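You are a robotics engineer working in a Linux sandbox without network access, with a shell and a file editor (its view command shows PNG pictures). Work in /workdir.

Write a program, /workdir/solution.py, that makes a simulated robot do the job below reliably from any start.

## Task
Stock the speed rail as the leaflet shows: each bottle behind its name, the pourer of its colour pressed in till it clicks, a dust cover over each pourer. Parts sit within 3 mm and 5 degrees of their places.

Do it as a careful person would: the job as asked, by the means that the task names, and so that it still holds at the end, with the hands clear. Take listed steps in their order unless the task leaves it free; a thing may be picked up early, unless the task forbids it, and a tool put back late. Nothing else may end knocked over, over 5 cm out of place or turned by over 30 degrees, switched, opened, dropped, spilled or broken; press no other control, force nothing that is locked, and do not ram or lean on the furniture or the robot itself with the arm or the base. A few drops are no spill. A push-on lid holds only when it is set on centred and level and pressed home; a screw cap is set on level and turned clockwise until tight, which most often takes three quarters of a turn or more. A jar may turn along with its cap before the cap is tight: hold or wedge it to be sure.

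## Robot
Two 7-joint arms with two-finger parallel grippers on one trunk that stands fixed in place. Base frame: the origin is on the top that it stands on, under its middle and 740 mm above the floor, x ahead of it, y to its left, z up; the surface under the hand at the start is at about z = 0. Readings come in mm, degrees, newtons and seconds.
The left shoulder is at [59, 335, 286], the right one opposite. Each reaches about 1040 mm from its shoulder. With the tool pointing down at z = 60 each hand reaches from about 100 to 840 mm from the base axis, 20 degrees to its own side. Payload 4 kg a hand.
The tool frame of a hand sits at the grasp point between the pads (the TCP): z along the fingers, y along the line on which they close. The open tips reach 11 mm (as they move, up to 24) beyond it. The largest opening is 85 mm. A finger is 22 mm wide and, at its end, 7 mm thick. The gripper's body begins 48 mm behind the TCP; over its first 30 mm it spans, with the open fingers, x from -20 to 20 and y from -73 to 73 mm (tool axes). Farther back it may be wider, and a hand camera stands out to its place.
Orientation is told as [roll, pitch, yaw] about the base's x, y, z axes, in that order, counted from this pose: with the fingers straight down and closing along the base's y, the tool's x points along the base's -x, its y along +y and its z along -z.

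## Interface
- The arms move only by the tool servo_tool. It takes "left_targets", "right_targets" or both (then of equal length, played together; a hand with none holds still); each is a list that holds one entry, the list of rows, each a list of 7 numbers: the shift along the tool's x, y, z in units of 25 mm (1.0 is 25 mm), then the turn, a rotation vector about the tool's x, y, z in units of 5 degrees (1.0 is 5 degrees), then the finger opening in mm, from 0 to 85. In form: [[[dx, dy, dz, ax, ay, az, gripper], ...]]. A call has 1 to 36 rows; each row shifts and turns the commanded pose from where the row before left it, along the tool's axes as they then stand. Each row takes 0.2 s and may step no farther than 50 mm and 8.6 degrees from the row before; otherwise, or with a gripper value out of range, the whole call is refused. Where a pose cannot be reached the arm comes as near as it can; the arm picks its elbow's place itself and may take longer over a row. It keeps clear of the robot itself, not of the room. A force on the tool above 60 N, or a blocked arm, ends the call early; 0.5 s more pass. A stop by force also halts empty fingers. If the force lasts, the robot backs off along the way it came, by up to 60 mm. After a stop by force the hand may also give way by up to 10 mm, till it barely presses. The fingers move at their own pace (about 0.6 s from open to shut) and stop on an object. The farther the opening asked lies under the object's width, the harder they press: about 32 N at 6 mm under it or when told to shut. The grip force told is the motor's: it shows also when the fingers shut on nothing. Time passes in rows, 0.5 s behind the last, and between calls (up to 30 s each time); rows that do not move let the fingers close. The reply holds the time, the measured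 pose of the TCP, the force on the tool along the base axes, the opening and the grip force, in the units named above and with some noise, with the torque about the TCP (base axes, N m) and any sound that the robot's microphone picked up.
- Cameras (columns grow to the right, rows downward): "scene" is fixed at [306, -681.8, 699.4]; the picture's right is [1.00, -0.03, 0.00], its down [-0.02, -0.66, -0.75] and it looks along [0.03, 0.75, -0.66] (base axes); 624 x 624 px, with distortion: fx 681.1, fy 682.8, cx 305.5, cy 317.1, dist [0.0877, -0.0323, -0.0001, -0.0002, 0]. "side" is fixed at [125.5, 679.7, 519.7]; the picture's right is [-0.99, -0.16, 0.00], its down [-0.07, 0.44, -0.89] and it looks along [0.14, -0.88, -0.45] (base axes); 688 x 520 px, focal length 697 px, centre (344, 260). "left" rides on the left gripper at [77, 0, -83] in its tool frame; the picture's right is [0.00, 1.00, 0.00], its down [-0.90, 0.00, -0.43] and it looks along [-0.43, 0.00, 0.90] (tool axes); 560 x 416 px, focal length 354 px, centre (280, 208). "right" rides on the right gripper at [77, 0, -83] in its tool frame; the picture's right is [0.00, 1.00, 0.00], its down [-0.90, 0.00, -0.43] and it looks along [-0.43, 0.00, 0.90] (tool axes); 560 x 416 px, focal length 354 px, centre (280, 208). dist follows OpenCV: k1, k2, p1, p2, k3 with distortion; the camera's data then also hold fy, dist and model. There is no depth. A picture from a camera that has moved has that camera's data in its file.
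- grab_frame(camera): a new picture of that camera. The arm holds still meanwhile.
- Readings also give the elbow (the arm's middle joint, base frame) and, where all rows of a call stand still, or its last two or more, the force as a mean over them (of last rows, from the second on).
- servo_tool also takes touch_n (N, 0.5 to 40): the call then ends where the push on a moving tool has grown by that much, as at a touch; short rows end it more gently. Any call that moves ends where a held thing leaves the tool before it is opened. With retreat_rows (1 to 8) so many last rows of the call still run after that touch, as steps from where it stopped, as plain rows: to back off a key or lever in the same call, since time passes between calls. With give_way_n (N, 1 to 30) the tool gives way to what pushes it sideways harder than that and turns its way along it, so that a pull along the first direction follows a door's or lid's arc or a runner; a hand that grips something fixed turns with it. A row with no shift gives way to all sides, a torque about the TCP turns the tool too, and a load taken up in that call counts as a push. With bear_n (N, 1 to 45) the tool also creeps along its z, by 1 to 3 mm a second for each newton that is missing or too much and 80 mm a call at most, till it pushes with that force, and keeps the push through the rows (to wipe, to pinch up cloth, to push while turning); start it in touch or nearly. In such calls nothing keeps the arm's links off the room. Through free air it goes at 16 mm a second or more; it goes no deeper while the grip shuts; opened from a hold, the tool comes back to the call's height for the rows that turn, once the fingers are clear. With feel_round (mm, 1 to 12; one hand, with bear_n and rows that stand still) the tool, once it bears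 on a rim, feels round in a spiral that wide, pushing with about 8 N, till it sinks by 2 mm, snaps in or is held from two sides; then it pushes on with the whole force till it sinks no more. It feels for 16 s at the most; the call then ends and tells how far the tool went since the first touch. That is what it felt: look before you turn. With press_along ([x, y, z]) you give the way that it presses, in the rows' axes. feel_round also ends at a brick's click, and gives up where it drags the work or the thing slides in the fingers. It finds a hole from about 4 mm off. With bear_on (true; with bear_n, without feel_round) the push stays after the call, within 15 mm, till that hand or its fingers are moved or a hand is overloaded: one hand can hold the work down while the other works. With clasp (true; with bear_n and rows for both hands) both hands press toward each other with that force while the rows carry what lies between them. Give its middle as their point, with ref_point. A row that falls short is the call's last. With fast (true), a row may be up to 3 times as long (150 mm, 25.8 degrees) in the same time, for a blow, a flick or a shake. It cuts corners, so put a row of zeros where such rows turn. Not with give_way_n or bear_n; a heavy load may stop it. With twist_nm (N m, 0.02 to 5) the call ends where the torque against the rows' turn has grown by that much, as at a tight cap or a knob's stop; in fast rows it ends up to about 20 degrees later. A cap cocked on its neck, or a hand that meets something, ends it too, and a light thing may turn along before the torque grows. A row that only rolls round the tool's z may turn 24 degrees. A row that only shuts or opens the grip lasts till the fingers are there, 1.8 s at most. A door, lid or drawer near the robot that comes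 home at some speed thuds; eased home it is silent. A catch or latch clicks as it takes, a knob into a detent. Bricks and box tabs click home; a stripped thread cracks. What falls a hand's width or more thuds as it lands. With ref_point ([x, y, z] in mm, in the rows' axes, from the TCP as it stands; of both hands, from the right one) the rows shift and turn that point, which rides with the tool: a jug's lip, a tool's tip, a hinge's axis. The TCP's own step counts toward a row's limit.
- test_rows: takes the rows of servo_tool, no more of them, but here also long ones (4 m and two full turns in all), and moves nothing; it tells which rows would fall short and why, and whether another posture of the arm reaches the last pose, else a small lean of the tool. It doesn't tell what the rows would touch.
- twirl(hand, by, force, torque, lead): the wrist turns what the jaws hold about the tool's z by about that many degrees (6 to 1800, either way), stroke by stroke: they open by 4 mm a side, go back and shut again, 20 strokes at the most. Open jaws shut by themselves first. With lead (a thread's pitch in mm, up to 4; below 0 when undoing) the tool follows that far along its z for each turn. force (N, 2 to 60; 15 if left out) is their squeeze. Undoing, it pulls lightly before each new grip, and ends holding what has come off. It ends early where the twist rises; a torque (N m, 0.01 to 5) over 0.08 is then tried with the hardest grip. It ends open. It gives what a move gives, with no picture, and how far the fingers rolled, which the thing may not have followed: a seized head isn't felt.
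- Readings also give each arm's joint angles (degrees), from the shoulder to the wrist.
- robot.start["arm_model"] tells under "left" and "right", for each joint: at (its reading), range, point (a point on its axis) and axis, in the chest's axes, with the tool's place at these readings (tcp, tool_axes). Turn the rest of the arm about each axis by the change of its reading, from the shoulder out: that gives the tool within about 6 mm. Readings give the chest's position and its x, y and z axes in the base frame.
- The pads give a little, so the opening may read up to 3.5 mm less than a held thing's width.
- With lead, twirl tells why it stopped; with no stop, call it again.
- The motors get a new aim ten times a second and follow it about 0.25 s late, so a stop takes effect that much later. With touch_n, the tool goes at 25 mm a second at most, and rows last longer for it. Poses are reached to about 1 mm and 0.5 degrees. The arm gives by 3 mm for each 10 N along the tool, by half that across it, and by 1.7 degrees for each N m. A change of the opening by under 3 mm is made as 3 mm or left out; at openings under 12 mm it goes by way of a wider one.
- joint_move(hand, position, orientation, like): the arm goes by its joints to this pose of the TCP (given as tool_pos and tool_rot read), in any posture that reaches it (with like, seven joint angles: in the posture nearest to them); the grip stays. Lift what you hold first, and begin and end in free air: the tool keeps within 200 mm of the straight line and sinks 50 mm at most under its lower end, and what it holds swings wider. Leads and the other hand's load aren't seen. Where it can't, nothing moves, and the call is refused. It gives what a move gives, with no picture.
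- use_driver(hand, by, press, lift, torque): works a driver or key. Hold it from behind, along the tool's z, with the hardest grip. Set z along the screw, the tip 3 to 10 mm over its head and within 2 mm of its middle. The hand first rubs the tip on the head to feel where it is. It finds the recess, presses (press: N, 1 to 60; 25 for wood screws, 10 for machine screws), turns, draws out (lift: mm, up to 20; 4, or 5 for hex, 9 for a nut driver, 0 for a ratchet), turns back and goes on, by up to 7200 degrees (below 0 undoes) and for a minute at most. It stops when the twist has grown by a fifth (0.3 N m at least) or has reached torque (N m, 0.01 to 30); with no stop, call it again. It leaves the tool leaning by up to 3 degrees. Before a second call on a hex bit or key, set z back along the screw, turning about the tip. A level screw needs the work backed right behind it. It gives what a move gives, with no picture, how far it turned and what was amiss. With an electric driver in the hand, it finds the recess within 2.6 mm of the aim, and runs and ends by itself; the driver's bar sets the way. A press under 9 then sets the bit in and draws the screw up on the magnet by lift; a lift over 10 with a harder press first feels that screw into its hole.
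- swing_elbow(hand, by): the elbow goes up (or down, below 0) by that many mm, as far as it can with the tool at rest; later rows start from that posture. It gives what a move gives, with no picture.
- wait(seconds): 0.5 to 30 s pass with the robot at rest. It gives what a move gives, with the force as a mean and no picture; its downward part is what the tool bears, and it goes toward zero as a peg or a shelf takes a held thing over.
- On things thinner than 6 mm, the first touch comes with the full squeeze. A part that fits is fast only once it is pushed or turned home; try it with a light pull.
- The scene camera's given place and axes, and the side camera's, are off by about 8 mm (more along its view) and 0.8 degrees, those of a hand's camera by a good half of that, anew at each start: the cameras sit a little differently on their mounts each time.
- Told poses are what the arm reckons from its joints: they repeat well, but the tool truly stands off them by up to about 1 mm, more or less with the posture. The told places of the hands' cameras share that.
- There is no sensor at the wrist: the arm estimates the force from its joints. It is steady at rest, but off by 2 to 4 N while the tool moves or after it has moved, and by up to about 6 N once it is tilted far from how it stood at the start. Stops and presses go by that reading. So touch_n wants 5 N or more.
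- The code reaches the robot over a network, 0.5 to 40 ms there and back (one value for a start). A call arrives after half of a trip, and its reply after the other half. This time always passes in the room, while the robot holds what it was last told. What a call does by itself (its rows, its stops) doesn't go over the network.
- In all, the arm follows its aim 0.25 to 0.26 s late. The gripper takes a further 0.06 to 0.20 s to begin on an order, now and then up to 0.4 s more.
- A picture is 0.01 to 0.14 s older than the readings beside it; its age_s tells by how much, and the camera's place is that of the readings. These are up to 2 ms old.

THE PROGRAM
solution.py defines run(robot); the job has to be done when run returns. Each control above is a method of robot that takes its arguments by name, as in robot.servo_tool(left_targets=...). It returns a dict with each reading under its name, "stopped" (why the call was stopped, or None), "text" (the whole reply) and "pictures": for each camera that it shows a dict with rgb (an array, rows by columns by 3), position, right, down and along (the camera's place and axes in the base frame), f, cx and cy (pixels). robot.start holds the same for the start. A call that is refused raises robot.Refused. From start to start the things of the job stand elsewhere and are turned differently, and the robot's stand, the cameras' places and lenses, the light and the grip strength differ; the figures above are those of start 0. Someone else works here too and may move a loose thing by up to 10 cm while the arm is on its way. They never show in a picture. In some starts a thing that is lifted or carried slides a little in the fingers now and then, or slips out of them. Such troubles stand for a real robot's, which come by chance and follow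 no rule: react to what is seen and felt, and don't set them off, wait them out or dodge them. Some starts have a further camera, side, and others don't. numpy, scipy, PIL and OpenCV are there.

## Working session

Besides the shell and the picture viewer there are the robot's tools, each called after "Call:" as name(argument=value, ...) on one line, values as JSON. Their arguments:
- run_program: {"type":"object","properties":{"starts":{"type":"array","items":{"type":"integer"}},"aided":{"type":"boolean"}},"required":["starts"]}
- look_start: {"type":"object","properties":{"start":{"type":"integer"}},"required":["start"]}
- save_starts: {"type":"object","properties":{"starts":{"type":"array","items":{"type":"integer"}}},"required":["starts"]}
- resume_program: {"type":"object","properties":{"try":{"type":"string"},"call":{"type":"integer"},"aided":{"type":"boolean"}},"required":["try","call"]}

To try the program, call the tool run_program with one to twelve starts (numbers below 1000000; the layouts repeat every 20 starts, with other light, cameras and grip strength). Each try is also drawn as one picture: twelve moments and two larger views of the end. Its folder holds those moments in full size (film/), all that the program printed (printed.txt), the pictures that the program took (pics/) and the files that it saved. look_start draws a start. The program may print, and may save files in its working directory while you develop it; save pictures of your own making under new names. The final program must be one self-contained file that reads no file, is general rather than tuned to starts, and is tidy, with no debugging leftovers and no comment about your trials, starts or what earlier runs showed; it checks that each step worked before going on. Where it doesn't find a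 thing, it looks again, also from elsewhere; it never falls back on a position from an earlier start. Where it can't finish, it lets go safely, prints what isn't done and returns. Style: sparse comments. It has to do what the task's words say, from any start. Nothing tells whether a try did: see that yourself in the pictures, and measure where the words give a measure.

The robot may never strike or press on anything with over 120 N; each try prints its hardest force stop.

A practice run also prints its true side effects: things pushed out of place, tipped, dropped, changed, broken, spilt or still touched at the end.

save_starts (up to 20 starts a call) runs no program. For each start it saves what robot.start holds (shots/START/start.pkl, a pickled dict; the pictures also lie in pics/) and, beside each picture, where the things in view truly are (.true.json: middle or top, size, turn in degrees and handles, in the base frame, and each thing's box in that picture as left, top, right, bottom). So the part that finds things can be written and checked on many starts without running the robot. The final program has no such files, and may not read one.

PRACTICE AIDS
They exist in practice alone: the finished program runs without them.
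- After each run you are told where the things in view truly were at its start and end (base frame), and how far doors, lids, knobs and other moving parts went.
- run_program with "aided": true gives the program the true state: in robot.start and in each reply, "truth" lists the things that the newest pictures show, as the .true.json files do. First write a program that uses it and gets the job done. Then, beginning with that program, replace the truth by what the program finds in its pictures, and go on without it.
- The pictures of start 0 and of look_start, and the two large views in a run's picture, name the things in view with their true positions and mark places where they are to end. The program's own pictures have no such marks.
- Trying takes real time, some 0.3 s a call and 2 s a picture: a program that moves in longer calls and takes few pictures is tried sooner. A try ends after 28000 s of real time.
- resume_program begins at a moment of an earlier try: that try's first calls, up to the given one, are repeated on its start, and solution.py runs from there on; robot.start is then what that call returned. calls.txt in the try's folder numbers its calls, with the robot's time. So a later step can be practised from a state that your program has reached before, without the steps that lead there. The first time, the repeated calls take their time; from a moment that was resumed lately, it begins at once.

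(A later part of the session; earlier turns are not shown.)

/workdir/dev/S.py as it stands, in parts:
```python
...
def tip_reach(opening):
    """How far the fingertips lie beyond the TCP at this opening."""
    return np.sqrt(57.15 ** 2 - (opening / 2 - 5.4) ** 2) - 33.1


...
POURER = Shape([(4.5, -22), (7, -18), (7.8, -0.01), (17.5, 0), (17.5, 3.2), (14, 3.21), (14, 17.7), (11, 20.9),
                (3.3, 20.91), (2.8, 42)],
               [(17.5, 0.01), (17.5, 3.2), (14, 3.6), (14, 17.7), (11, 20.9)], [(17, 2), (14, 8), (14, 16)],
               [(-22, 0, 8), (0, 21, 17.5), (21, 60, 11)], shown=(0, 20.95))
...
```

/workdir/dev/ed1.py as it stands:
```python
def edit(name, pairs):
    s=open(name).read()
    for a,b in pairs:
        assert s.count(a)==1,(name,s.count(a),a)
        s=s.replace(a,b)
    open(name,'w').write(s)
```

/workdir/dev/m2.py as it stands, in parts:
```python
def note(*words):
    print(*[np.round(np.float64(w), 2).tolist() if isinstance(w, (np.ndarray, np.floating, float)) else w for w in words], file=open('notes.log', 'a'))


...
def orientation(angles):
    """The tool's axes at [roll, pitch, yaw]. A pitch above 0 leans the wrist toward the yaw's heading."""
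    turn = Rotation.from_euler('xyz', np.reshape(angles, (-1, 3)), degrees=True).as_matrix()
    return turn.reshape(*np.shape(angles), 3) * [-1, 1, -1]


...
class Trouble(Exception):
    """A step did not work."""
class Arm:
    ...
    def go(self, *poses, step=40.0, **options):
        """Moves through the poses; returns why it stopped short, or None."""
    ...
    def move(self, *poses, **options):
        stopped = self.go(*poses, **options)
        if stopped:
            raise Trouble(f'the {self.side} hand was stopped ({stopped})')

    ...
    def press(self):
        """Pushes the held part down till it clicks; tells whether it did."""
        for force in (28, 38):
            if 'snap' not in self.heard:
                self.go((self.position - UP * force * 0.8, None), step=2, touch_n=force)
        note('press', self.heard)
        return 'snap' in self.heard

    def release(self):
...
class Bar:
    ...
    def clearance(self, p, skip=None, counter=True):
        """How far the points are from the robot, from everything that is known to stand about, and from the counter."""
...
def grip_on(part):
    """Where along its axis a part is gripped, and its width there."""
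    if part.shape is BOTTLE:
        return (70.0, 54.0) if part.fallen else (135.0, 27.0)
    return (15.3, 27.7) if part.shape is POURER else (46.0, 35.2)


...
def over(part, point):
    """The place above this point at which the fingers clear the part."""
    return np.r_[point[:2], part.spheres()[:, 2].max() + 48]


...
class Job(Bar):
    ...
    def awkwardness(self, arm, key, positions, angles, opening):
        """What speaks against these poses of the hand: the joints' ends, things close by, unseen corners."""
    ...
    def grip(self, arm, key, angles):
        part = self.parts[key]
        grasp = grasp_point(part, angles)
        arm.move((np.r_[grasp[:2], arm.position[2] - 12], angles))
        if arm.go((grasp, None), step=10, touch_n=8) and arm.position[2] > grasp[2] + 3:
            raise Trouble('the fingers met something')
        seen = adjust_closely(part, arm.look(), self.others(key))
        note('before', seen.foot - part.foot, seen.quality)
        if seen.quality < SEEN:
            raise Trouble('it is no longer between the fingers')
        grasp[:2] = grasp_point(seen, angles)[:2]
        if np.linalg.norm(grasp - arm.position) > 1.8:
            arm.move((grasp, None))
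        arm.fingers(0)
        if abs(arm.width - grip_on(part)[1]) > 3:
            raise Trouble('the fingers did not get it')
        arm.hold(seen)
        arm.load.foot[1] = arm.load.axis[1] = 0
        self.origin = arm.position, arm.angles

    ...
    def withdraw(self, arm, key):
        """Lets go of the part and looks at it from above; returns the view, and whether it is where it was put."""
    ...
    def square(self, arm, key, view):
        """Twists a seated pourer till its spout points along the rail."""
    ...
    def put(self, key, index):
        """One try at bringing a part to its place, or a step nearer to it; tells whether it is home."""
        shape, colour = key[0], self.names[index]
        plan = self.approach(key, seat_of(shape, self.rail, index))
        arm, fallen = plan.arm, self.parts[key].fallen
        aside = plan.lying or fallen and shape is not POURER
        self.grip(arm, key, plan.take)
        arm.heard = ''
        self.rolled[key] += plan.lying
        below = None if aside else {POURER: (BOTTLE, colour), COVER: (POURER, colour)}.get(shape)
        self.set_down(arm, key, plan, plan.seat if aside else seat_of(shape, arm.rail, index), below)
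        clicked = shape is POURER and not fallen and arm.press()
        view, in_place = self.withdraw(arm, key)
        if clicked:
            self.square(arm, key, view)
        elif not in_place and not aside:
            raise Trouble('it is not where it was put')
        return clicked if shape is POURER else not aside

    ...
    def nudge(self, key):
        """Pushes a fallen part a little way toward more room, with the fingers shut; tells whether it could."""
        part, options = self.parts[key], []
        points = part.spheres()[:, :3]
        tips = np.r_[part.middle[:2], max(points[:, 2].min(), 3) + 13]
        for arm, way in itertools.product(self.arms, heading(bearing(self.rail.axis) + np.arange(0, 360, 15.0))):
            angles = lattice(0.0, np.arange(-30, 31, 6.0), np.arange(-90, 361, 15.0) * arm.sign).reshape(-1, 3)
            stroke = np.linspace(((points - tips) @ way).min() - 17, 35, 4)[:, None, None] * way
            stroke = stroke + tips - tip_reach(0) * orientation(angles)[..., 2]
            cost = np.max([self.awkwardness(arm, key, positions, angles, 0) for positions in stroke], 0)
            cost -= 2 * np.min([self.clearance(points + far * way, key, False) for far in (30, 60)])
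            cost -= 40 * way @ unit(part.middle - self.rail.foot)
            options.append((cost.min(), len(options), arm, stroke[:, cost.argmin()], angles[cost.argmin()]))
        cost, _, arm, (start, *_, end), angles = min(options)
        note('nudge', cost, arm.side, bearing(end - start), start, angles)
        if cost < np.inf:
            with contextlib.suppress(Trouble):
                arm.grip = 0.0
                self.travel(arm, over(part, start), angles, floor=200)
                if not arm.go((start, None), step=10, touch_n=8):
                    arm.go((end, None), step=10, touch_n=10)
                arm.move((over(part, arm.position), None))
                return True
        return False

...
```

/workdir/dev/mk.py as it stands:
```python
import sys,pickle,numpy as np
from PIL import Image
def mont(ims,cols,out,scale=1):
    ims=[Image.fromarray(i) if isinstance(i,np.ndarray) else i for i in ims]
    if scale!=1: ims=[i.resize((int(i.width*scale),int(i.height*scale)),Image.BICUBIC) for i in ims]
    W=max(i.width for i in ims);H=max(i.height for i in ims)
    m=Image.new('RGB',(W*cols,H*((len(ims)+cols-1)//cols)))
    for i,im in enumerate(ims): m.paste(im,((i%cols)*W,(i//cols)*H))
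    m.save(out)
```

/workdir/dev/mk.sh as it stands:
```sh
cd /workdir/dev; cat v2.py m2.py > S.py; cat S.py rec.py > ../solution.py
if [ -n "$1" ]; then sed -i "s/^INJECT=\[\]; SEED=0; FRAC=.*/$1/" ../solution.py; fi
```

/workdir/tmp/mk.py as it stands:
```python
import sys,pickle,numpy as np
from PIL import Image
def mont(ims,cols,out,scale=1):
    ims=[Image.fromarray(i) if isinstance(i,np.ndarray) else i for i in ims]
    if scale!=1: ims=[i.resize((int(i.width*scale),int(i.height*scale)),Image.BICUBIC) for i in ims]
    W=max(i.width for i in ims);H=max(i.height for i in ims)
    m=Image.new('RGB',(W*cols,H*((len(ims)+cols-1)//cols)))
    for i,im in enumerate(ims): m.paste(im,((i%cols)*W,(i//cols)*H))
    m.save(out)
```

```bash
cd /workdir/dev && cp m2.py m2_f.py && python - <<'E'
from ed1 import edit
edit('m2.py',[
('''        """Pushes the held part down till it clicks; tells whether it did."""
''','''        """Pushes the held part down till it clicks."""
'''),
('''        note('press', self.heard)
        return 'snap' in self.heard
''','''        note('press', self.heard)
'''),
('''        clicked = shape is POURER and not fallen and arm.press()
        view, in_place = self.withdraw(arm, key)
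        if clicked:
            self.square(arm, key, view)
''','''        pressed = shape is POURER and not fallen
        if pressed:
            arm.press()
        clicked = shape is POURER and not aside and 'snap' in arm.heard
        view, in_place = self.withdraw(arm, key)
        if clicked:
            self.square(arm, key, view)
        elif pressed:
            raise Trouble('it did not click')
'''),
('''            stroke = np.linspace(((points - tips) @ way).min() - 17, 35, 4)[:, None, None] * way
            stroke = stroke + tips - tip_reach(0) * orientation(angles)[..., 2]
            cost = np.max([self.awkwardness(arm, key, positions, angles, 0) for positions in stroke], 0)
''','''            track = tips + np.linspace(((points - tips) @ way).min() - 17, 35, 4)[:, None] * way
            stroke = track[:, None] - tip_reach(0) * orientation(angles)[..., 2]
            cost = np.max([self.awkwardness(arm, key, positions, angles, 0) for positions in stroke], 0)
            cost += 20 * max(16 - self.clearance(track[0], key, False), 0)
'''),
('''                if not arm.go((start, None), step=10, touch_n=8):
                    arm.go((end, None), step=10, touch_n=10)
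                arm.move((over(part, arm.position), None))
                return True
''','''                blocked = arm.go((start, None), step=10, touch_n=8)
                if not blocked:
                    arm.go((end, None), step=10, touch_n=10)
                arm.move((over(part, arm.position), None))
                return not blocked
'''),
('''        if abs(arm.width - grip_on(part)[1]) > 3:
''','''        by_flange = 5 * (part.fallen and part.shape is POURER)
        if not -3 < arm.width - grip_on(part)[1] < 3 + by_flange:
'''),
])
E
sh mk.sh "INJECT=['pourer*']; SEED=5; FRAC=(0.1,0.6)"; cat rec.py | head -60
```

```text
# ---- development recorder (not part of the final program)
import pickle as _pk
INJECT=[]; SEED=0; FRAC=(0.05,0.9)
_cur=[None,None]; _done=set(); _note=note
def note(*w):
    if w[0]=='==': _cur[0]=w[1]; _cur[1]=w[2]
    _note(*w)
class _Rec:
    def __init__(s,robot):
        s._r=robot; s.start=robot.start; s.Refused=robot.Refused; s.n=0; s.state=robot.start; s.log=open('calls.log','w'); s.truth=robot.start.get('truth')
        s.rng=np.random.default_rng(int(abs(robot.start['left_tool_pos'][0])*10)+SEED); s.lastgrip=False
        s.plan={k:int(s.rng.integers(4)) for k in INJECT}; s.count={k:0 for k in ('bottle','pourer','dust cover')}
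    def __getattr__(s,name):
        f=getattr(s._r,name)
        def call(**kw):
            if name=='servo_tool':
                key='left_targets' if 'left_targets' in kw else 'right_targets'; rows=kw[key][0]; w=s.state[key[:-7]+'width']
                if s.lastgrip and len(rows)>3 and w>5:
                    kind=_cur[0]; s.count[kind]+=1
                    if s.plan.get(kind)==s.count[kind]-1 or kind+'*' in INJECT and tuple(_cur) not in _done:
                        _done.add(tuple(_cur))
                        k=int(s.rng.uniform(*FRAC)*(len(rows)-2))+1
                        rows=[list(r) for r in rows[:k+2]]+[[0]*7]*3
                        for r in rows[k:k+2]: r[6]=min(w+12,85)
                        kw[key]=[rows]; note('INJECT',k)
                s.lastgrip=len(rows)==1 and rows[0][6]==0
            r=f(**kw); s.n+=1
            if r.get('truth'): s.truth=r['truth']
            if name=='grab_frame':
                _pk.dump(dict(cam=kw['camera'],pic=r['pictures'][kw['camera']],truth=r.get('truth'),state={k:v for k,v in s.state.items() if k not in('pictures','truth','arm_model')}),open(f'f{s.n:04d}.pkl','wb'))
                s.log.write(f'{s.n} pic {kw["camera"]}\n')
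            elif 't' in r:
                s.state=r; h='left' if 'left_targets' in kw or kw.get('hand')=='left' else 'right'
                ex={k:v for k,v in r.items() if not k.startswith(('left_','right_','chest','left joints','right joints','stopped','stops so')) and k not in('t','text','truth','pictures')}
                s.log.write(f"{s.n} t={r['t']} {name[:5]} {h[0]} {r[h+'_tool_pos']} {r[h+'_tool_rot']} F{r[h+'_wrist_force']} w{r[h+'_width']}/{r[h+'_finger_force']} ez{r[h+'_elbow'][2]:.0f} j7 {r[h+'_joint angles'][6]:.0f} {(r['stopped'] or '')[:90]} {ex or ''}\n")
            else: s.log.write(f'{s.n} {name} {r["text"][:300]}\n')
            s.log.flush()
            return r
        return call
_run=run
def run(robot):
    _run(_Rec(robot))
_se=Job.spout_error
def _se2(s,arm,key,view):
    e=_se(s,arm,key,view)
    if 'twist' in INJECT and s.parts[key].foot[2]<100: e=wrap(e+dict(green=15,yellow=-80,orange=170,purple=-7)[key[1]])
    return e
Job.spout_error=_se2
```

Call:
run_program(starts=[41,44,47,50,53,58], aided=true)

```text
start 41: the program ran to its end; ended at 1441 s after 561 calls; force stops 0; side effects: none; picture: runs/027_start41/film.png
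truly, at the start (base frame, mm): green house bottle middle [410.0, -321.0, 75.0], turned 22.0 degrees; dust cover middle [422.0, 53.0, 32.0], turned -153.0 degrees; yellow house bottle middle [200.0, 168.0, 75.0], turned -95.0 degrees; dust cover middle [443.0, -36.0, 32.0], turned -96.0 degrees; orange house bottle middle [285.0, -338.0, 75.0], turned 144.0 degrees; dust cover middle [425.0, -109.0, 32.0], turned -95.0 degrees; purple house bottle middle [415.0, 164.0, 75.0], turned -85.0 degrees; dust cover middle [413.0, -223.0, 32.0], turned -75.0 degrees; green pourer middle [171.0, -118.0, 49.0], turned -39.0 degrees; yellow pourer middle [147.0, 12.0, 49.0], turned 26.0 degrees; orange pourer middle [183.0, -183.0, 49.0], turned 91.0 degrees; purple pourer middle [159.0, -53.0, 49.0], turned 156.0 degrees; purple straw middle [365.0, 325.0, 88.0], turned -90.0 degrees; leaflet middle [582.0, -64.0, 133.0], turned -88.0 degrees; purple straw middle [320.0, 325.0, 88.0], turned -90.0 degrees; purple straw middle [275.0, 325.0, 88.0], turned -90.0 degrees
truly, at the end (base frame, mm): green house bottle middle [309.0, 59.0, 79.0], turned 22.0 degrees; dust cover middle [309.0, 59.0, 189.0], turned -152.0 degrees; yellow house bottle middle [311.0, -21.0, 79.0], turned -111.0 degrees; dust cover middle [443.0, -36.0, 32.0], turned -96.0 degrees; orange house bottle middle [310.0, -100.0, 79.0], turned 144.0 degrees; dust cover middle [425.0, -109.0, 32.0], turned -95.0 degrees; purple house bottle middle [309.0, -179.0, 79.0], turned -86.0 degrees; dust cover middle [310.0, -180.0, 189.0], turned -75.0 degrees; green pourer middle [309.0, 59.0, 173.0], turned -90.0 degrees; yellow pourer middle [303.0, 19.0, 57.0], turned -103.0 degrees; orange pourer middle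 [216.0, -173.0, 13.0], turned 28.0 degrees; purple pourer middle [309.0, -179.0, 173.0], turned -91.0 degrees; purple straw middle [275.0, 325.0, 88.0], turned -90.0 degrees; purple straw middle [320.0, 325.0, 88.0], turned -90.0 degrees; ice cone middle [250.0, 430.0, 54.0], turned -90.0 degrees; ice cone middle [340.0, 430.0, 54.0], turned -20.0 degrees
Not done: the yellow place from its pourer on: no hand has room to take it
Not done: the orange place from its pourer on: no hand has room to take it

start 44: the program ran to its end; ended at 776 s after 383 calls; force stops 0; side effects: none; picture: runs/027_start44/film.png
truly, at the start (base frame, mm): green house bottle middle [374.0, -161.0, 75.0], turned 33.0 degrees; dust cover middle [420.0, 232.0, 32.0], turned -55.0 degrees; yellow house bottle middle [246.0, 315.0, 75.0], turned -71.0 degrees; dust cover middle [427.0, 121.0, 32.0], turned -76.0 degrees; orange house bottle middle [223.0, -152.0, 75.0], turned -70.0 degrees; dust cover middle [406.0, 60.0, 32.0], turned 3.0 degrees; purple house bottle middle [416.0, 368.0, 75.0], turned -122.0 degrees; dust cover middle [430.0, -11.0, 32.0], turned -87.0 degrees; green pourer middle [203.0, 88.0, 49.0], turned -46.0 degrees; yellow pourer middle [194.0, 220.0, 49.0], turned 19.0 degrees; orange pourer middle [208.0, 22.0, 49.0], turned 84.0 degrees; purple pourer middle [199.0, 154.0, 49.0], turned 149.0 degrees; purple straw middle [365.0, 475.0, 88.0], turned -90.0 degrees; purple straw middle [320.0, 475.0, 88.0], turned -90.0 degrees; purple straw middle [275.0, 475.0, 88.0], turned -90.0 degrees; ice cone middle [430.0, 580.0, 54.0], turned 50.0 degrees
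truly, at the end (base frame, mm): green house bottle middle [309.0, 210.0, 79.0], turned 34.0 degrees; dust cover middle [309.0, 210.0, 189.0], turned -55.0 degrees; yellow house bottle middle [309.0, 130.0, 79.0], turned -71.0 degrees; dust cover middle [427.0, 121.0, 32.0], turned -76.0 degrees; orange house bottle middle [309.0, 50.0, 79.0], turned -70.0 degrees; dust cover middle [309.0, 51.0, 189.0], turned 3.0 degrees; purple house bottle middle [310.0, -28.0, 79.0], turned -122.0 degrees; dust cover middle [310.0, -28.0, 189.0], turned -28.0 degrees; green pourer middle [309.0, 210.0, 173.0], turned -91.0 degrees; yellow pourer middle [243.0, 212.0, 13.0], turned 34.0 degrees; orange pourer middle [309.0, 50.0, 173.0], turned -92.0 degrees; purple pourer middle [310.0, -28.0, 173.0], turned -89.0 degrees; purple straw middle [275.0, 475.0, 88.0], turned -90.0 degrees; purple straw middle [320.0, 475.0, 88.0], turned -90.0 degrees; purple straw middle [365.0, 475.0, 88.0], turned -90.0 degrees; ice cone middle [250.0, 580.0, 54.0], turned -90.0 degrees
Not done: the yellow place from its pourer on: no hand has room to take it

start 47: the program ran to its end; ended at 1894 s after 702 calls; force stops 0; side effects: none; picture: runs/027_start47/film.png
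truly, at the start (base frame, mm): green house bottle middle [394.0, -270.0, 75.0], turned -132.0 degrees; dust cover middle [474.0, 144.0, 32.0], turned -113.0 degrees; yellow house bottle middle [249.0, 221.0, 75.0], turned -100.0 degrees; dust cover middle [453.0, 5.0, 32.0], turned -67.0 degrees; orange house bottle middle [178.0, -200.0, 75.0], turned 152.0 degrees; dust cover middle [476.0, -56.0, 32.0], turned 5.0 degrees; purple house bottle middle [353.0, 234.0, 75.0], turned 56.0 degrees; dust cover middle [452.0, -186.0, 32.0], turned -108.0 degrees; green pourer middle [228.0, -36.0, 49.0], turned -53.0 degrees; yellow pourer middle [236.0, 96.0, 49.0], turned 12.0 degrees; orange pourer middle [224.0, -102.0, 49.0], turned 77.0 degrees; purple pourer middle [232.0, 30.0, 49.0], turned 142.0 degrees; purple straw middle [415.0, 375.0, 88.0], turned -90.0 degrees; purple straw middle [370.0, 375.0, 88.0], turned -90.0 degrees; purple straw middle [325.0, 375.0, 88.0], turned -90.0 degrees; straw block middle [370.0, 375.0, 24.0], turned 0.0 degrees
truly, at the end (base frame, mm): green house bottle middle [359.0, 109.0, 79.0], turned -131.0 degrees; dust cover middle [359.0, 109.0, 189.0], turned -114.0 degrees; yellow house bottle middle [361.0, 30.0, 79.0], turned -100.0 degrees; dust cover middle [453.0, 5.0, 32.0], turned -67.0 degrees; orange house bottle middle [360.0, -51.0, 79.0], turned 152.0 degrees; dust cover middle [476.0, -56.0, 32.0], turned 5.0 degrees; purple house bottle middle [359.0, -130.0, 79.0], turned 55.0 degrees; dust cover middle [452.0, -186.0, 32.0], turned -108.0 degrees; green pourer middle [359.0, 109.0, 173.0], turned -90.0 degrees; yellow pourer middle [296.0, -3.0, 14.0], turned 13.0 degrees; orange pourer middle [304.0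, -41.0, 16.0], turned 156.0 degrees; purple pourer middle [274.0, -45.0, 22.0], turned 158.0 degrees; purple straw middle [325.0, 379.0, 88.0], turned -90.0 degrees; purple straw middle [370.0, 375.0, 88.0], turned -90.0 degrees; purple straw middle [415.0, 375.0, 88.0], turned -90.0 degrees; ice cone middle [390.0, 480.0, 54.0], turned -20.0 degrees
Not done: the yellow place from its pourer on: no hand has room to take it
Not done: the orange place from its pourer on: it was not found
Not done: the purple place from its pourer on: no hand has room to take it

start 50: the program ran to its end; ended at 4888 s after 1707 calls; force stops 0; side effects: none; picture: runs/027_start50/film.png
truly, at the start (base frame, mm): green house bottle middle [425.0, -307.0, 75.0], turned -146.0 degrees; dust cover middle [454.0, 166.0, 32.0], turned -79.0 degrees; yellow house bottle middle [261.0, 231.0, 75.0], turned -25.0 degrees; dust cover middle [483.0, 100.0, 32.0], turned 43.0 degrees; orange house bottle middle [233.0, -203.0, 75.0], turned -101.0 degrees; dust cover middle [464.0, -1.0, 32.0], turned -70.0 degrees; purple house bottle middle [379.0, 260.0, 75.0], turned 68.0 degrees; dust cover middle [486.0, -129.0, 32.0], turned -109.0 degrees; green pourer middle [233.0, -34.0, 49.0], turned -43.0 degrees; yellow pourer middle [217.0, 97.0, 49.0], turned 22.0 degrees; orange pourer middle [241.0, -100.0, 49.0], turned 87.0 degrees; purple pourer middle [225.0, 31.0, 49.0], turned 152.0 degrees; purple straw middle [415.0, 375.0, 88.0], turned -90.0 degrees; purple straw middle [370.0, 375.0, 88.0], turned -90.0 degrees; purple straw middle [325.0, 375.0, 88.0], turned -90.0 degrees; straw block middle [370.0, 375.0, 24.0], turned 0.0 degrees
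truly, at the end (base frame, mm): green house bottle middle [360.0, 110.0, 79.0], turned -145.0 degrees; dust cover middle [454.0, 166.0, 32.0], turned -79.0 degrees; yellow house bottle middle [360.0, 30.0, 79.0], turned -24.0 degrees; dust cover middle [483.0, 100.0, 32.0], turned 43.0 degrees; orange house bottle middle [360.0, -50.0, 79.0], turned -101.0 degrees; dust cover middle [464.0, -1.0, 32.0], turned -70.0 degrees; purple house bottle middle [360.0, -130.0, 79.0], turned 69.0 degrees; dust cover middle [486.0, -129.0, 32.0], turned -109.0 degrees; green pourer middle [292.0, -51.0, 13.0], turned -29.0 degrees; yellow pourer middle [279.0, 48.0, 14.0], turned 35.0 degrees; orange pourer middle [292.0, -69.0, 24.0], turned -160.0 degrees; purple pourer middle [289.0, -12.0, 17.0], turned 152.0 degrees; purple straw middle [325.0, 375.0, 88.0], turned -90.0 degrees; purple straw middle [370.0, 375.0, 88.0], turned -90.0 degrees; ice cone middle [300.0, 480.0, 54.0], turned -90.0 degrees; purple straw middle [415.0, 375.0, 88.0], turned -90.0 degrees
Not done: the green place from its pourer on: no hand has room to take it
Not done: the yellow place from its pourer on: no hand has room to take it
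Not done: the orange place from its pourer on: no hand has room to take it
Not done: the purple place from its pourer on: no hand has room to take it

start 53: the program ran to its end; ended at 1444 s after 630 calls; force stops 0; side effects: none; picture: runs/027_start53/film.png
truly, at the start (base frame, mm): green house bottle middle [390.0, -314.0, 75.0], turned -83.0 degrees; dust cover middle [453.0, 134.0, 32.0], turned -87.0 degrees; yellow house bottle middle [305.0, 235.0, 75.0], turned -6.0 degrees; dust cover middle [451.0, 13.0, 32.0], turned -50.0 degrees; orange house bottle middle [197.0, -260.0, 75.0], turned -76.0 degrees; dust cover middle [443.0, -47.0, 32.0], turned -85.0 degrees; purple house bottle middle [425.0, 280.0, 75.0], turned -90.0 degrees; dust cover middle [474.0, -129.0, 32.0], turned -169.0 degrees; green pourer middle [228.0, 22.0, 49.0], turned -42.0 degrees; yellow pourer middle [209.0, 152.0, 49.0], turned 23.0 degrees; orange pourer middle [237.0, -44.0, 49.0], turned 88.0 degrees; purple pourer middle [218.0, 87.0, 49.0], turned 153.0 degrees; purple straw middle [415.0, 375.0, 88.0], turned -90.0 degrees; purple straw middle [370.0, 375.0, 88.0], turned -90.0 degrees; purple straw middle [325.0, 375.0, 88.0], turned -90.0 degrees; straw block middle [370.0, 375.0, 24.0], turned 0.0 degrees
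truly, at the end (base frame, mm): green house bottle middle [361.0, 110.0, 79.0], turned -83.0 degrees; dust cover middle [361.0, 111.0, 189.0], turned -86.0 degrees; yellow house bottle middle [360.0, 29.0, 79.0], turned -6.0 degrees; dust cover middle [451.0, 13.0, 32.0], turned -50.0 degrees; orange house bottle middle [359.0, -50.0, 79.0], turned -76.0 degrees; dust cover middle [359.0, -51.0, 189.0], turned -101.0 degrees; purple house bottle middle [360.0, -129.0, 79.0], turned -90.0 degrees; dust cover middle [361.0, -129.0, 189.0], turned -169.0 degrees; green pourer middle [361.0, 110.0, 173.0], turned -90.0 degrees; yellow pourer middle [314.0, 274.0, 13.0], turned -118.0 degrees; orange pourer middle [359.0, -50.0, 173.0], turned -90.0 degrees; purple pourer middle [360.0, -129.0, 173.0], turned -88.0 degrees; purple straw middle [325.0, 375.0, 88.0], turned -90.0 degrees; purple straw middle [370.0, 375.0, 88.0], turned -90.0 degrees; purple straw middle [415.0, 375.0, 88.0], turned -90.0 degrees; straw block middle [370.0, 375.0, 24.0], turned 0.0 degrees
Not done: the yellow place from its pourer on: it does not go in

start 58: the program ran to its end; ended at 787 s after 363 calls; force stops 0; side effects: none; picture: runs/027_start58/film.png
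truly, at the start (base frame, mm): green house bottle middle [462.0, -277.0, 75.0], turned -168.0 degrees; dust cover middle [477.0, 144.0, 32.0], turned -84.0 degrees; yellow house bottle middle [276.0, 260.0, 75.0], turned -105.0 degrees; dust cover middle [449.0, 75.0, 32.0], turned -102.0 degrees; orange house bottle middle [223.0, -208.0, 75.0], turned -57.0 degrees; dust cover middle [453.0, -66.0, 32.0], turned 171.0 degrees; purple house bottle middle [391.0, 257.0, 75.0], turned -120.0 degrees; dust cover middle [453.0, -161.0, 32.0], turned -102.0 degrees; green pourer middle [246.0, 27.0, 49.0], turned -52.0 degrees; yellow pourer middle [250.0, 159.0, 49.0], turned 13.0 degrees; orange pourer middle [244.0, -39.0, 49.0], turned 78.0 degrees; purple pourer middle [248.0, 93.0, 49.0], turned 143.0 degrees; purple straw middle [415.0, 375.0, 88.0], turned -90.0 degrees; purple straw middle [370.0, 375.0, 88.0], turned -90.0 degrees; purple straw middle [325.0, 375.0, 88.0], turned -90.0 degrees; straw block middle [370.0, 375.0, 24.0], turned 0.0 degrees
truly, at the end (base frame, mm): green house bottle middle [359.0, 109.0, 79.0], turned -168.0 degrees; dust cover middle [359.0, 109.0, 189.0], turned -83.0 degrees; yellow house bottle middle [359.0, 29.0, 79.0], turned -104.0 degrees; dust cover middle [359.0, 30.0, 189.0], turned -101.0 degrees; orange house bottle middle [361.0, -50.0, 79.0], turned -57.0 degrees; dust cover middle [453.0, -66.0, 32.0], turned 171.0 degrees; purple house bottle middle [361.0, -130.0, 79.0], turned -120.0 degrees; dust cover middle [453.0, -161.0, 32.0], turned -102.0 degrees; green pourer middle [359.0, 109.0, 173.0], turned -91.0 degrees; yellow pourer middle [359.0, 29.0, 173.0], turned -91.0 degrees; orange pourer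 middle [70.0, -3.0, 14.0], turned -158.0 degrees; purple pourer middle [305.0, -6.0, 39.0], turned -172.0 degrees; purple straw middle [325.0, 375.0, 88.0], turned -90.0 degrees; purple straw middle [370.0, 375.0, 88.0], turned -90.0 degrees; ice cone middle [300.0, 480.0, 54.0], turned -90.0 degrees; purple straw middle [415.0, 375.0, 88.0], turned -90.0 degrees
Not done: the orange place from its pourer on: it was not found
Not done: the purple place from its pourer on: no hand has room to take it
```

```bash
cd /workdir/dev && python end.py '027*' | cut -c1-700
```

```text
027_start41 Not done: the yellow place from its pourer on: no hand has room to take it
Not done: the orange place from its pourer on: no hand has room to take it

  [pourer green] I4 s(213,-16,15) t105 q0.92 T:no hand has room to take i s(213,-16,15) t105 q0.93 T:no hand has room to take i s(213,-16,15) t105 q0.91 
  [pourer yellow] I9 s(296,20,58) t105 q0.81 T:no hand has room to take i s(296,20,58) t104 q0.82 T:no hand has room to take i s- s(291,20,55) t106 q0.75 s(295,20,59) t104 q0.72 
  [pourer orange] I12 s(217,-75,17) t86 q0.67 T:no hand has room to take i s- T:no hand has room to take i s- s(217,-76,15) t104 q0.82 
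  [pourer purple] I6 s(247,-98,27) t43 q0.86 T:no hand has room to take i s(247,-98,27) t44 q0.86 T:no hand has room to take i s(247,-98,27) t44 q0.87 
  [pourer green] T:no hand has room to take i s(238,-12,15) t105 q0.92 T:no hand has room to take i N-19.9 left 104.79 s(250,57,15) t105 q0.85 T:no hand has room to take i N-25.42 right 89.79 s(260,133,14) t105 q0.88 pl-45/60 pr-30/75 pl-45/60 pr-30/75 pl-45/60 pr-30/75 pl-45/60 pr-30/75 pl-45/60 T:it does not stay in place s(260,132,15) t105 q0.91 pr-15/0L ok pr30/-60 ok 
  [pourer yellow] T:no hand has room to take i s- s(291,20,56) t108 q0.72 s(294,20,58) t105 q0.83 T:no hand has room to take i Ninf left -90.21 s(294,19,59) t105 q0.82 
  [pourer orange] T:no hand has room to take i s(216,-76,15) t108 q0.83 s(217,-75,16) t105 q0.79 T:no hand has room to take i N50.27 left -90.21 s(219,-131,15) t104 q0.77 T:no hand has room to take i Ninf left -90.21 s(219,-131,15) t104 q0.76 
  [pourer purple] T:no hand has room to take i s(249,-122,26) t50 q0.83 T:no hand has room to take i N34.99 left -75.21 s(251,-142,20) t67 q0.83 T:no hand has room to take i N-5.38 left -90.21 s(250,-188,15) t106 q0.78 T:no hand has room to take i N51.7 left -90.21 s(253,-249,15) t106 q0.82 pl-4/-20L ok pr-30/60 ok
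027_start44 Not done: the yellow place from its pourer on: no hand has room to take it

  [pourer green] I4 s(194,86,47) t30 q0.84 pr0/-30 ok 
  [pourer yellow] I11 s(247,204,16) t105 q0.76 T:no hand has room to take i s(247,204,16) t105 q0.78 T:no hand has room to take i s(247,204,16) t105 q0.76 
  [pourer orange] I12 s(207,88,44) t108 q0.86 pr-2/-20L ok pl-30/60 ok 
  [pourer purple] I11 s(196,22,44) t92 q0.82 pr17/-75 ok T:it is not where it was put s- s(310,-29,164) t0 q0.74 s(311,-29,164) t0 q0.51 ok 
  [pourer yellow] T:no hand has room to take i s(245,206,15) t100 q0.72 s(246,204,13) t105 q0.79 T:no hand has room to take i Ninf left -90.03 s(246,205,13) t105 q0.77
027_start47 Not done: the yellow place from its pourer on: no hand has room to take it
Not done: the orange place from its pourer on: it was not found
Not done: the purple place from its pourer on: no hand has room to take it

  [pourer green] I5 s(288,92,16) t105 q0.88 T:no hand has room to take i s(288,93,15) t105 q0.87 T:no hand has room to take i s(288,92,17) t97 q0.77 
  [pourer yellow] I10 s(289,6,16) t104 q0.87 T:no hand has room to take i s(290,6,16) t104 q0.89 T:no hand has room to take i s(290,6,17) t104 q0.89 
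  [pourer orange] I14 s(299,-47,32) t0 q0.59 s(299,-49,32) t0 q0.63 s(299,-50,32) t0 q0.57 s(299,-49,32) t0 q0.57 s(299,-49,32) t0 q0.56 s(299,-49,32) t0 q0.58 s(299,-50,32) t0 q0.56 s(299,-49,32) t0 q0.6 s(299,-49,32) t0 q0.59 s(299,-49,32) t0 q0.64 T:it does not stay in place s(298,-49,32) t0 q0.6 s(300,-47,40) t0 q0.58 U T:it is no longer between th s(299,-50,32) t0 q0.56 s(299,-49,32) t0 q0.59 s(298,-50,32) t0 q0.57 s(298,-44,32) t0 q0.6 s(299,-49,32) t0 q0.59 s(299,-50,32) t0 q0.54 U s(299,-50,32) t0 q0.55 T:it does not stay in place s(299,-50,32) t0 q0.58 s(299,-49,32) t0 q0.6 s(299,-50,32) t0 q0.58 s(299,-49,32) t0 q0.58 s(298,-49,32) t0 q0.56 s(299,-50,32) t0 q0.59 s(299,-50,32) t0 q
  [pourer purple] I7 s(278,-34,19) t73 q0.77 T:no hand has room to take i s(278,-34,19) t73 q0.76 T:no hand has room to take i s(278,-34,20) t72 q0.75 
  [pourer green] T:no hand has room to take i s(301,97,15) t105 q0.84 s(300,96,16) t104 q0.75 T:no hand has room to take i N-8.91 right 89.71 s(302,179,16) t105 q0.87 pl-45/60 ok 
  [pourer yellow] T:no hand has room to take i s(294,5,15) t103 q0.86 s(294,6,16) t102 q0.87 T:no hand has room to take i Ninf left -90.29 s(295,6,16) t102 q0.86 
  [pourer orange] s- T:it was not found 
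  [pourer purple] T:no hand has room to take i s(273,11,62) t0 q0.57 s(277,-38,19) t73 q0.77 T:no hand has room to take i Ninf left -90.29 s(277,-37,19) t74 q0.81
027_start50 Not done: the green place from its pourer on: no hand has room to take it
Not done: the yellow place from its pourer on: no hand has room to take it
Not done: the orange place from its pourer on: no hand has room to take it
Not done: the purple place from its pourer on: no hand has room to take it

  [pourer green] I4 s(300,-39,15) t105 q0.86 T:no hand has room to take i s(300,-39,15) t105 q0.87 T:no hand has room to take i s(300,-40,15) t105 q0.85 
  [pourer yellow] I5 s(275,55,16) t100 q0.88 T:no hand has room to take i s(275,55,15) t100 q0.86 T:no hand has room to take i s(275,55,15) t100 q0.9 
  [pourer orange] I13 s(290,-75,20) t65 q0.86 T:no hand has room to take i s(289,-75,20) t65 q0.85 T:no hand has room to take i s(290,-75,20) t65 q0.84 
  [pourer purple] I4 s- s(308,12,40) t0 q0.65 s- s(296,4,32) t0 q0.65 s- s(296,3,32) t0 q0.62 s- s(296,3,32) t0 q0.59 s- s(295,0,19) t90 q0.68 T:no hand has room to take i s- s(296,2,32) t0 q0.65 s- s(296,4,32) t0 q0.6 s- s(296,4,32) t0 q0.62 s- s(296,5,32) t0 q0.62 s- s(296,4,32) t0 q0.63 s- s(296,4,32) t0 q0.59 s- s(296,4,32) t0 q0.57 s- s(308,12,40) t0 q0.64 s- s(296,3,32) t0 q0.59 s- s(308,12,40) t0 q0.66 s- s(296,11,40) t0 q0.68 s- s(296,4,32) t0 q0.59 s- T:it does not stay in place s- s(324,25,62) t0 q0.58 s- s(295,11,40) t0 q0.64 s- s(295,12,40) t0 q0.61 s- s(296,4,32) t0 q0.64 s- s(296,4,32) t0 q0.61 s- s(297,4,32) t0 q0.62 s- s(296,4,32) t0 q0.6 s- s(297,4,32) t0 q0.58 s- s(296,4,32
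  [pourer green] T:no hand has room to take i s- s(296,-38,16) t94 q0.68 T:no hand has room to take i Ninf left -90.18 s- s(296,-39,13) t103 q0.76 
  [pourer yellow] T:no hand has room to take i s(276,58,15) t104 q0.78 T:no hand has room to take i N48.92 right 104.82 s(275,55,15) t100 q0.88 
  [pourer orange] T:no hand has room to take i s(295,-78,19) t65 q0.8 s(295,-77,20) t64 q0.81 T:no hand has room to take i Ninf left -90.18 s(295,-77,19) t64 q0.81 
  [pourer purple] s(292,-5,16) t89 q0.69 T:no hand has room to take i s(292,-5,16) t89 q0.71 T:no hand has room to take i Ninf left -90.18 s(293,-4,16) t91 q0.69
027_start53 Not done: the yellow place from its pourer on: it does not go in

  [pourer green] I6 s(275,140,15) t104 q0.87 T:no hand has room to take i s(275,140,15) t104 q0.85 T:no hand has room to take i s(275,140,15) t104 q0.86 
  [pourer yellow] I8 s(296,-8,20) t65 q0.86 T:no hand has room to take i s(296,-8,20) t65 q0.83 T:no hand has room to take i s(296,-8,20) t65 q0.83 
  [pourer orange] I16 s(272,90,22) t56 q0.81 s(273,90,22) t56 q0.82 pr-11/45 ok 
  [pourer purple] I4 s(228,67,62) t0 q0.8 ok 
  [pourer green] T:no hand has room to take i s- s(304,136,32) t0 q0.55 s(294,144,15) t105 q0.85 T:no hand has room to take i N-51.9 right 89.7 s(312,193,15) t105 q0.78 pr-5/-20L ok pl30/-60 s(422,-266,15) t106 q0.87 pl31/-75 ok T:it is not where it was put s- s(360,110,164) t0 q0.71 s- s(362,111,164) t0 q0.81 s- s(360,108,164) t0 q0.82 s(362,108,164) t0 q0.84 ok 
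  [pourer yellow] T:no hand has room to take i s(294,-4,14) t104 q0.67 s(294,-2,15) t105 q0.8 T:no hand has room to take i N9.79 left 89.7 s(295,62,15) t104 q0.82 T:no hand has room to take i N-21.26 right 89.7 s(294,84,15) t106 q0.81 T:no hand has room to take i N-25.15 right 89.7 s(291,99,15) t106 q0.82 T:no hand has room to take i N-39.17 right 89.7 s(297,114,16) t105 q0.77 T:no hand has room to take i N-31.49 right 89.7 s(295,140,16) t104 q0.81 T:no hand has room to take i N-36.83 right 89.7 s(306,200,16) t104 q0.89 pr-14/0L ok pr45/-45 T:it does not go in s(309,279,15) t105 q0.89 pr45/-60 T:it does not go in s(306,278,15) t104 q0.88
027_start58 Not done: the orange place from its pourer on: it was not found
Not done: the purple place from its pourer on: no hand has room to take it

  [pourer green] I4 s(275,49,62) t0 q0.8 ok 
  [pourer yellow] I5 s(266,137,62) t0 q0.81 ok 
  [pourer orange] I16 s- 
  [pourer purple] I9 s(300,-3,31) t16 q0.72 T:no hand has room to take i s(301,-4,30) t26 q0.78 T:no hand has room to take i s(301,-4,30) t26 q0.78 
  [pourer orange] s- T:it was not found 
  [pourer purple] T:no hand has room to take i s- s(302,-2,30) t25 q0.8 T:no hand has room to take i N23.75 right 90.0 s(301,-5,30) t27 q0.79
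```

```bash
cd /workdir/dev && cat t44.py; cat dv.py | head -40
```

```text
from hz import *
N=[];S.note=lambda *a:N.append(a)
def trav(*a,**k): raise S.Trouble('x')
rng=np.random.default_rng(int(sys.argv[1]));res=[]
for run in sys.argv[2].split(','):
  job,fr,cams=job_of(run);job.travel=trav
  for c in S.HUES: home(job,(S.BOTTLE,c))
  for i,c in enumerate(job.names):
    key=(S.POURER,c)
    for rep in range(3):
      while 1:
        mid=np.r_[job.rail.foot[0]-42-rng.uniform(17,45),seat(job,key)[1]+rng.normal()*40,14.5]
        ax=S.unit(S.heading(rng.uniform(0,360))-S.UP*.22);p=S.Part(S.POURER,c,mid-S.POURER.middle*ax,ax);sp=p.spheres()
        if (job.clearance(sp[:,:3]*[1,1,0]+S.UP*20,key)>0).all():break
      job.parts[key]=p
      try: job.plan(key,seat(job,key),None);k='grip'
      except S.Trouble:
        job.nudge(key);k='nudge' if np.isfinite(N[-1][1]) else 'none'
        print(run,mid.round(),round(S.bearing(ax)),k,*[np.round(x) for x in N[-1][3:] if k=='nudge'])
      res.append(k)
    home(job,key)
import collections;print(collections.Counter(res))
import pickle,glob,numpy as np,cv2,time,sys
from mk import *
np.set_printoptions(precision=2,suppress=True,linewidth=200)
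def frames(pat):
    d=sorted(glob.glob(f'/workdir/runs/{pat}'))[-1]
    out=[]
    for f in sorted(glob.glob(d+'/f0*.pkl')):
        r=pickle.load(open(f,'rb')); r['n']=int(f[-8:-4]); out.append(r)
    return out
def mkview(S,r,cam): 
    st=r['state'];h=r['cam'];v=S.View(r['pic'],cam,(np.array(st[h+'_tool_pos']),ori(*st[h+'_tool_rot'])),st[h+'_width']); v.raw=r['pic']['rgb']; v.rec=r; return v
def draw(S,v,models,scale=2,others=()):
    im=cv2.resize(v.raw,None,fx=scale,fy=scale,interpolation=cv2.INTER_CUBIC)
    cs,_=cv2.findContours((v.open<.5).astype(np.uint8),cv2.RETR_LIST,cv2.CHAIN_APPROX_SIMPLE)
    cv2.drawContours(im,[c*scale for c in cs],-1,(0,255,0),1)
    for m in models:
        if m is None: continue
        _,uv,_,_=S.model_edges(v,m,[o for o in others if o is not m])
        for u in (uv+.5)*scale-.5: cv2.circle(im,(int(round(u[0])),int(round(u[1]))),0 if scale<3 else 1,(0,255,255) if getattr(m,'colour','')else(255,0,0),-1)
    return im
def true_parts(S,T):
    out=[]
    for t in T:
        n=t['name']; c=n.split()[0]
        if t['tilt']>2: continue
        if 'bottle' in n: out.append(S.Part(S.BOTTLE,c,[*t['centre'][:2],t['foot_top_z'][0]]))
        elif n.endswith('pourer'): out.append(S.Part(S.POURER,c,[*t['centre'][:2],t['foot_top_z'][0]+22])); out[-1].yaw=t['yaw']
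        elif 'cover' in n: out.append(S.Part(S.COVER,'black',[*t['centre'][:2],t['foot_top_z'][0]]))
    return out

from scipy.spatial.transform import Rotation as Rot
def ori(r=0,p=0,y=0): return Rot.from_euler('xyz',[r,p,y],degrees=True).as_matrix()@np.diag([-1.,1.,-1.])
def old(run,n):
    r=pickle.load(open(f'/workdir/runs/{run}/{n}.pkl','rb')); c=list(r['pictures'])[0]
    return dict(cam=c,pic=r['pictures'][c],truth=r['truth'],state=r['state'],n=n)
```

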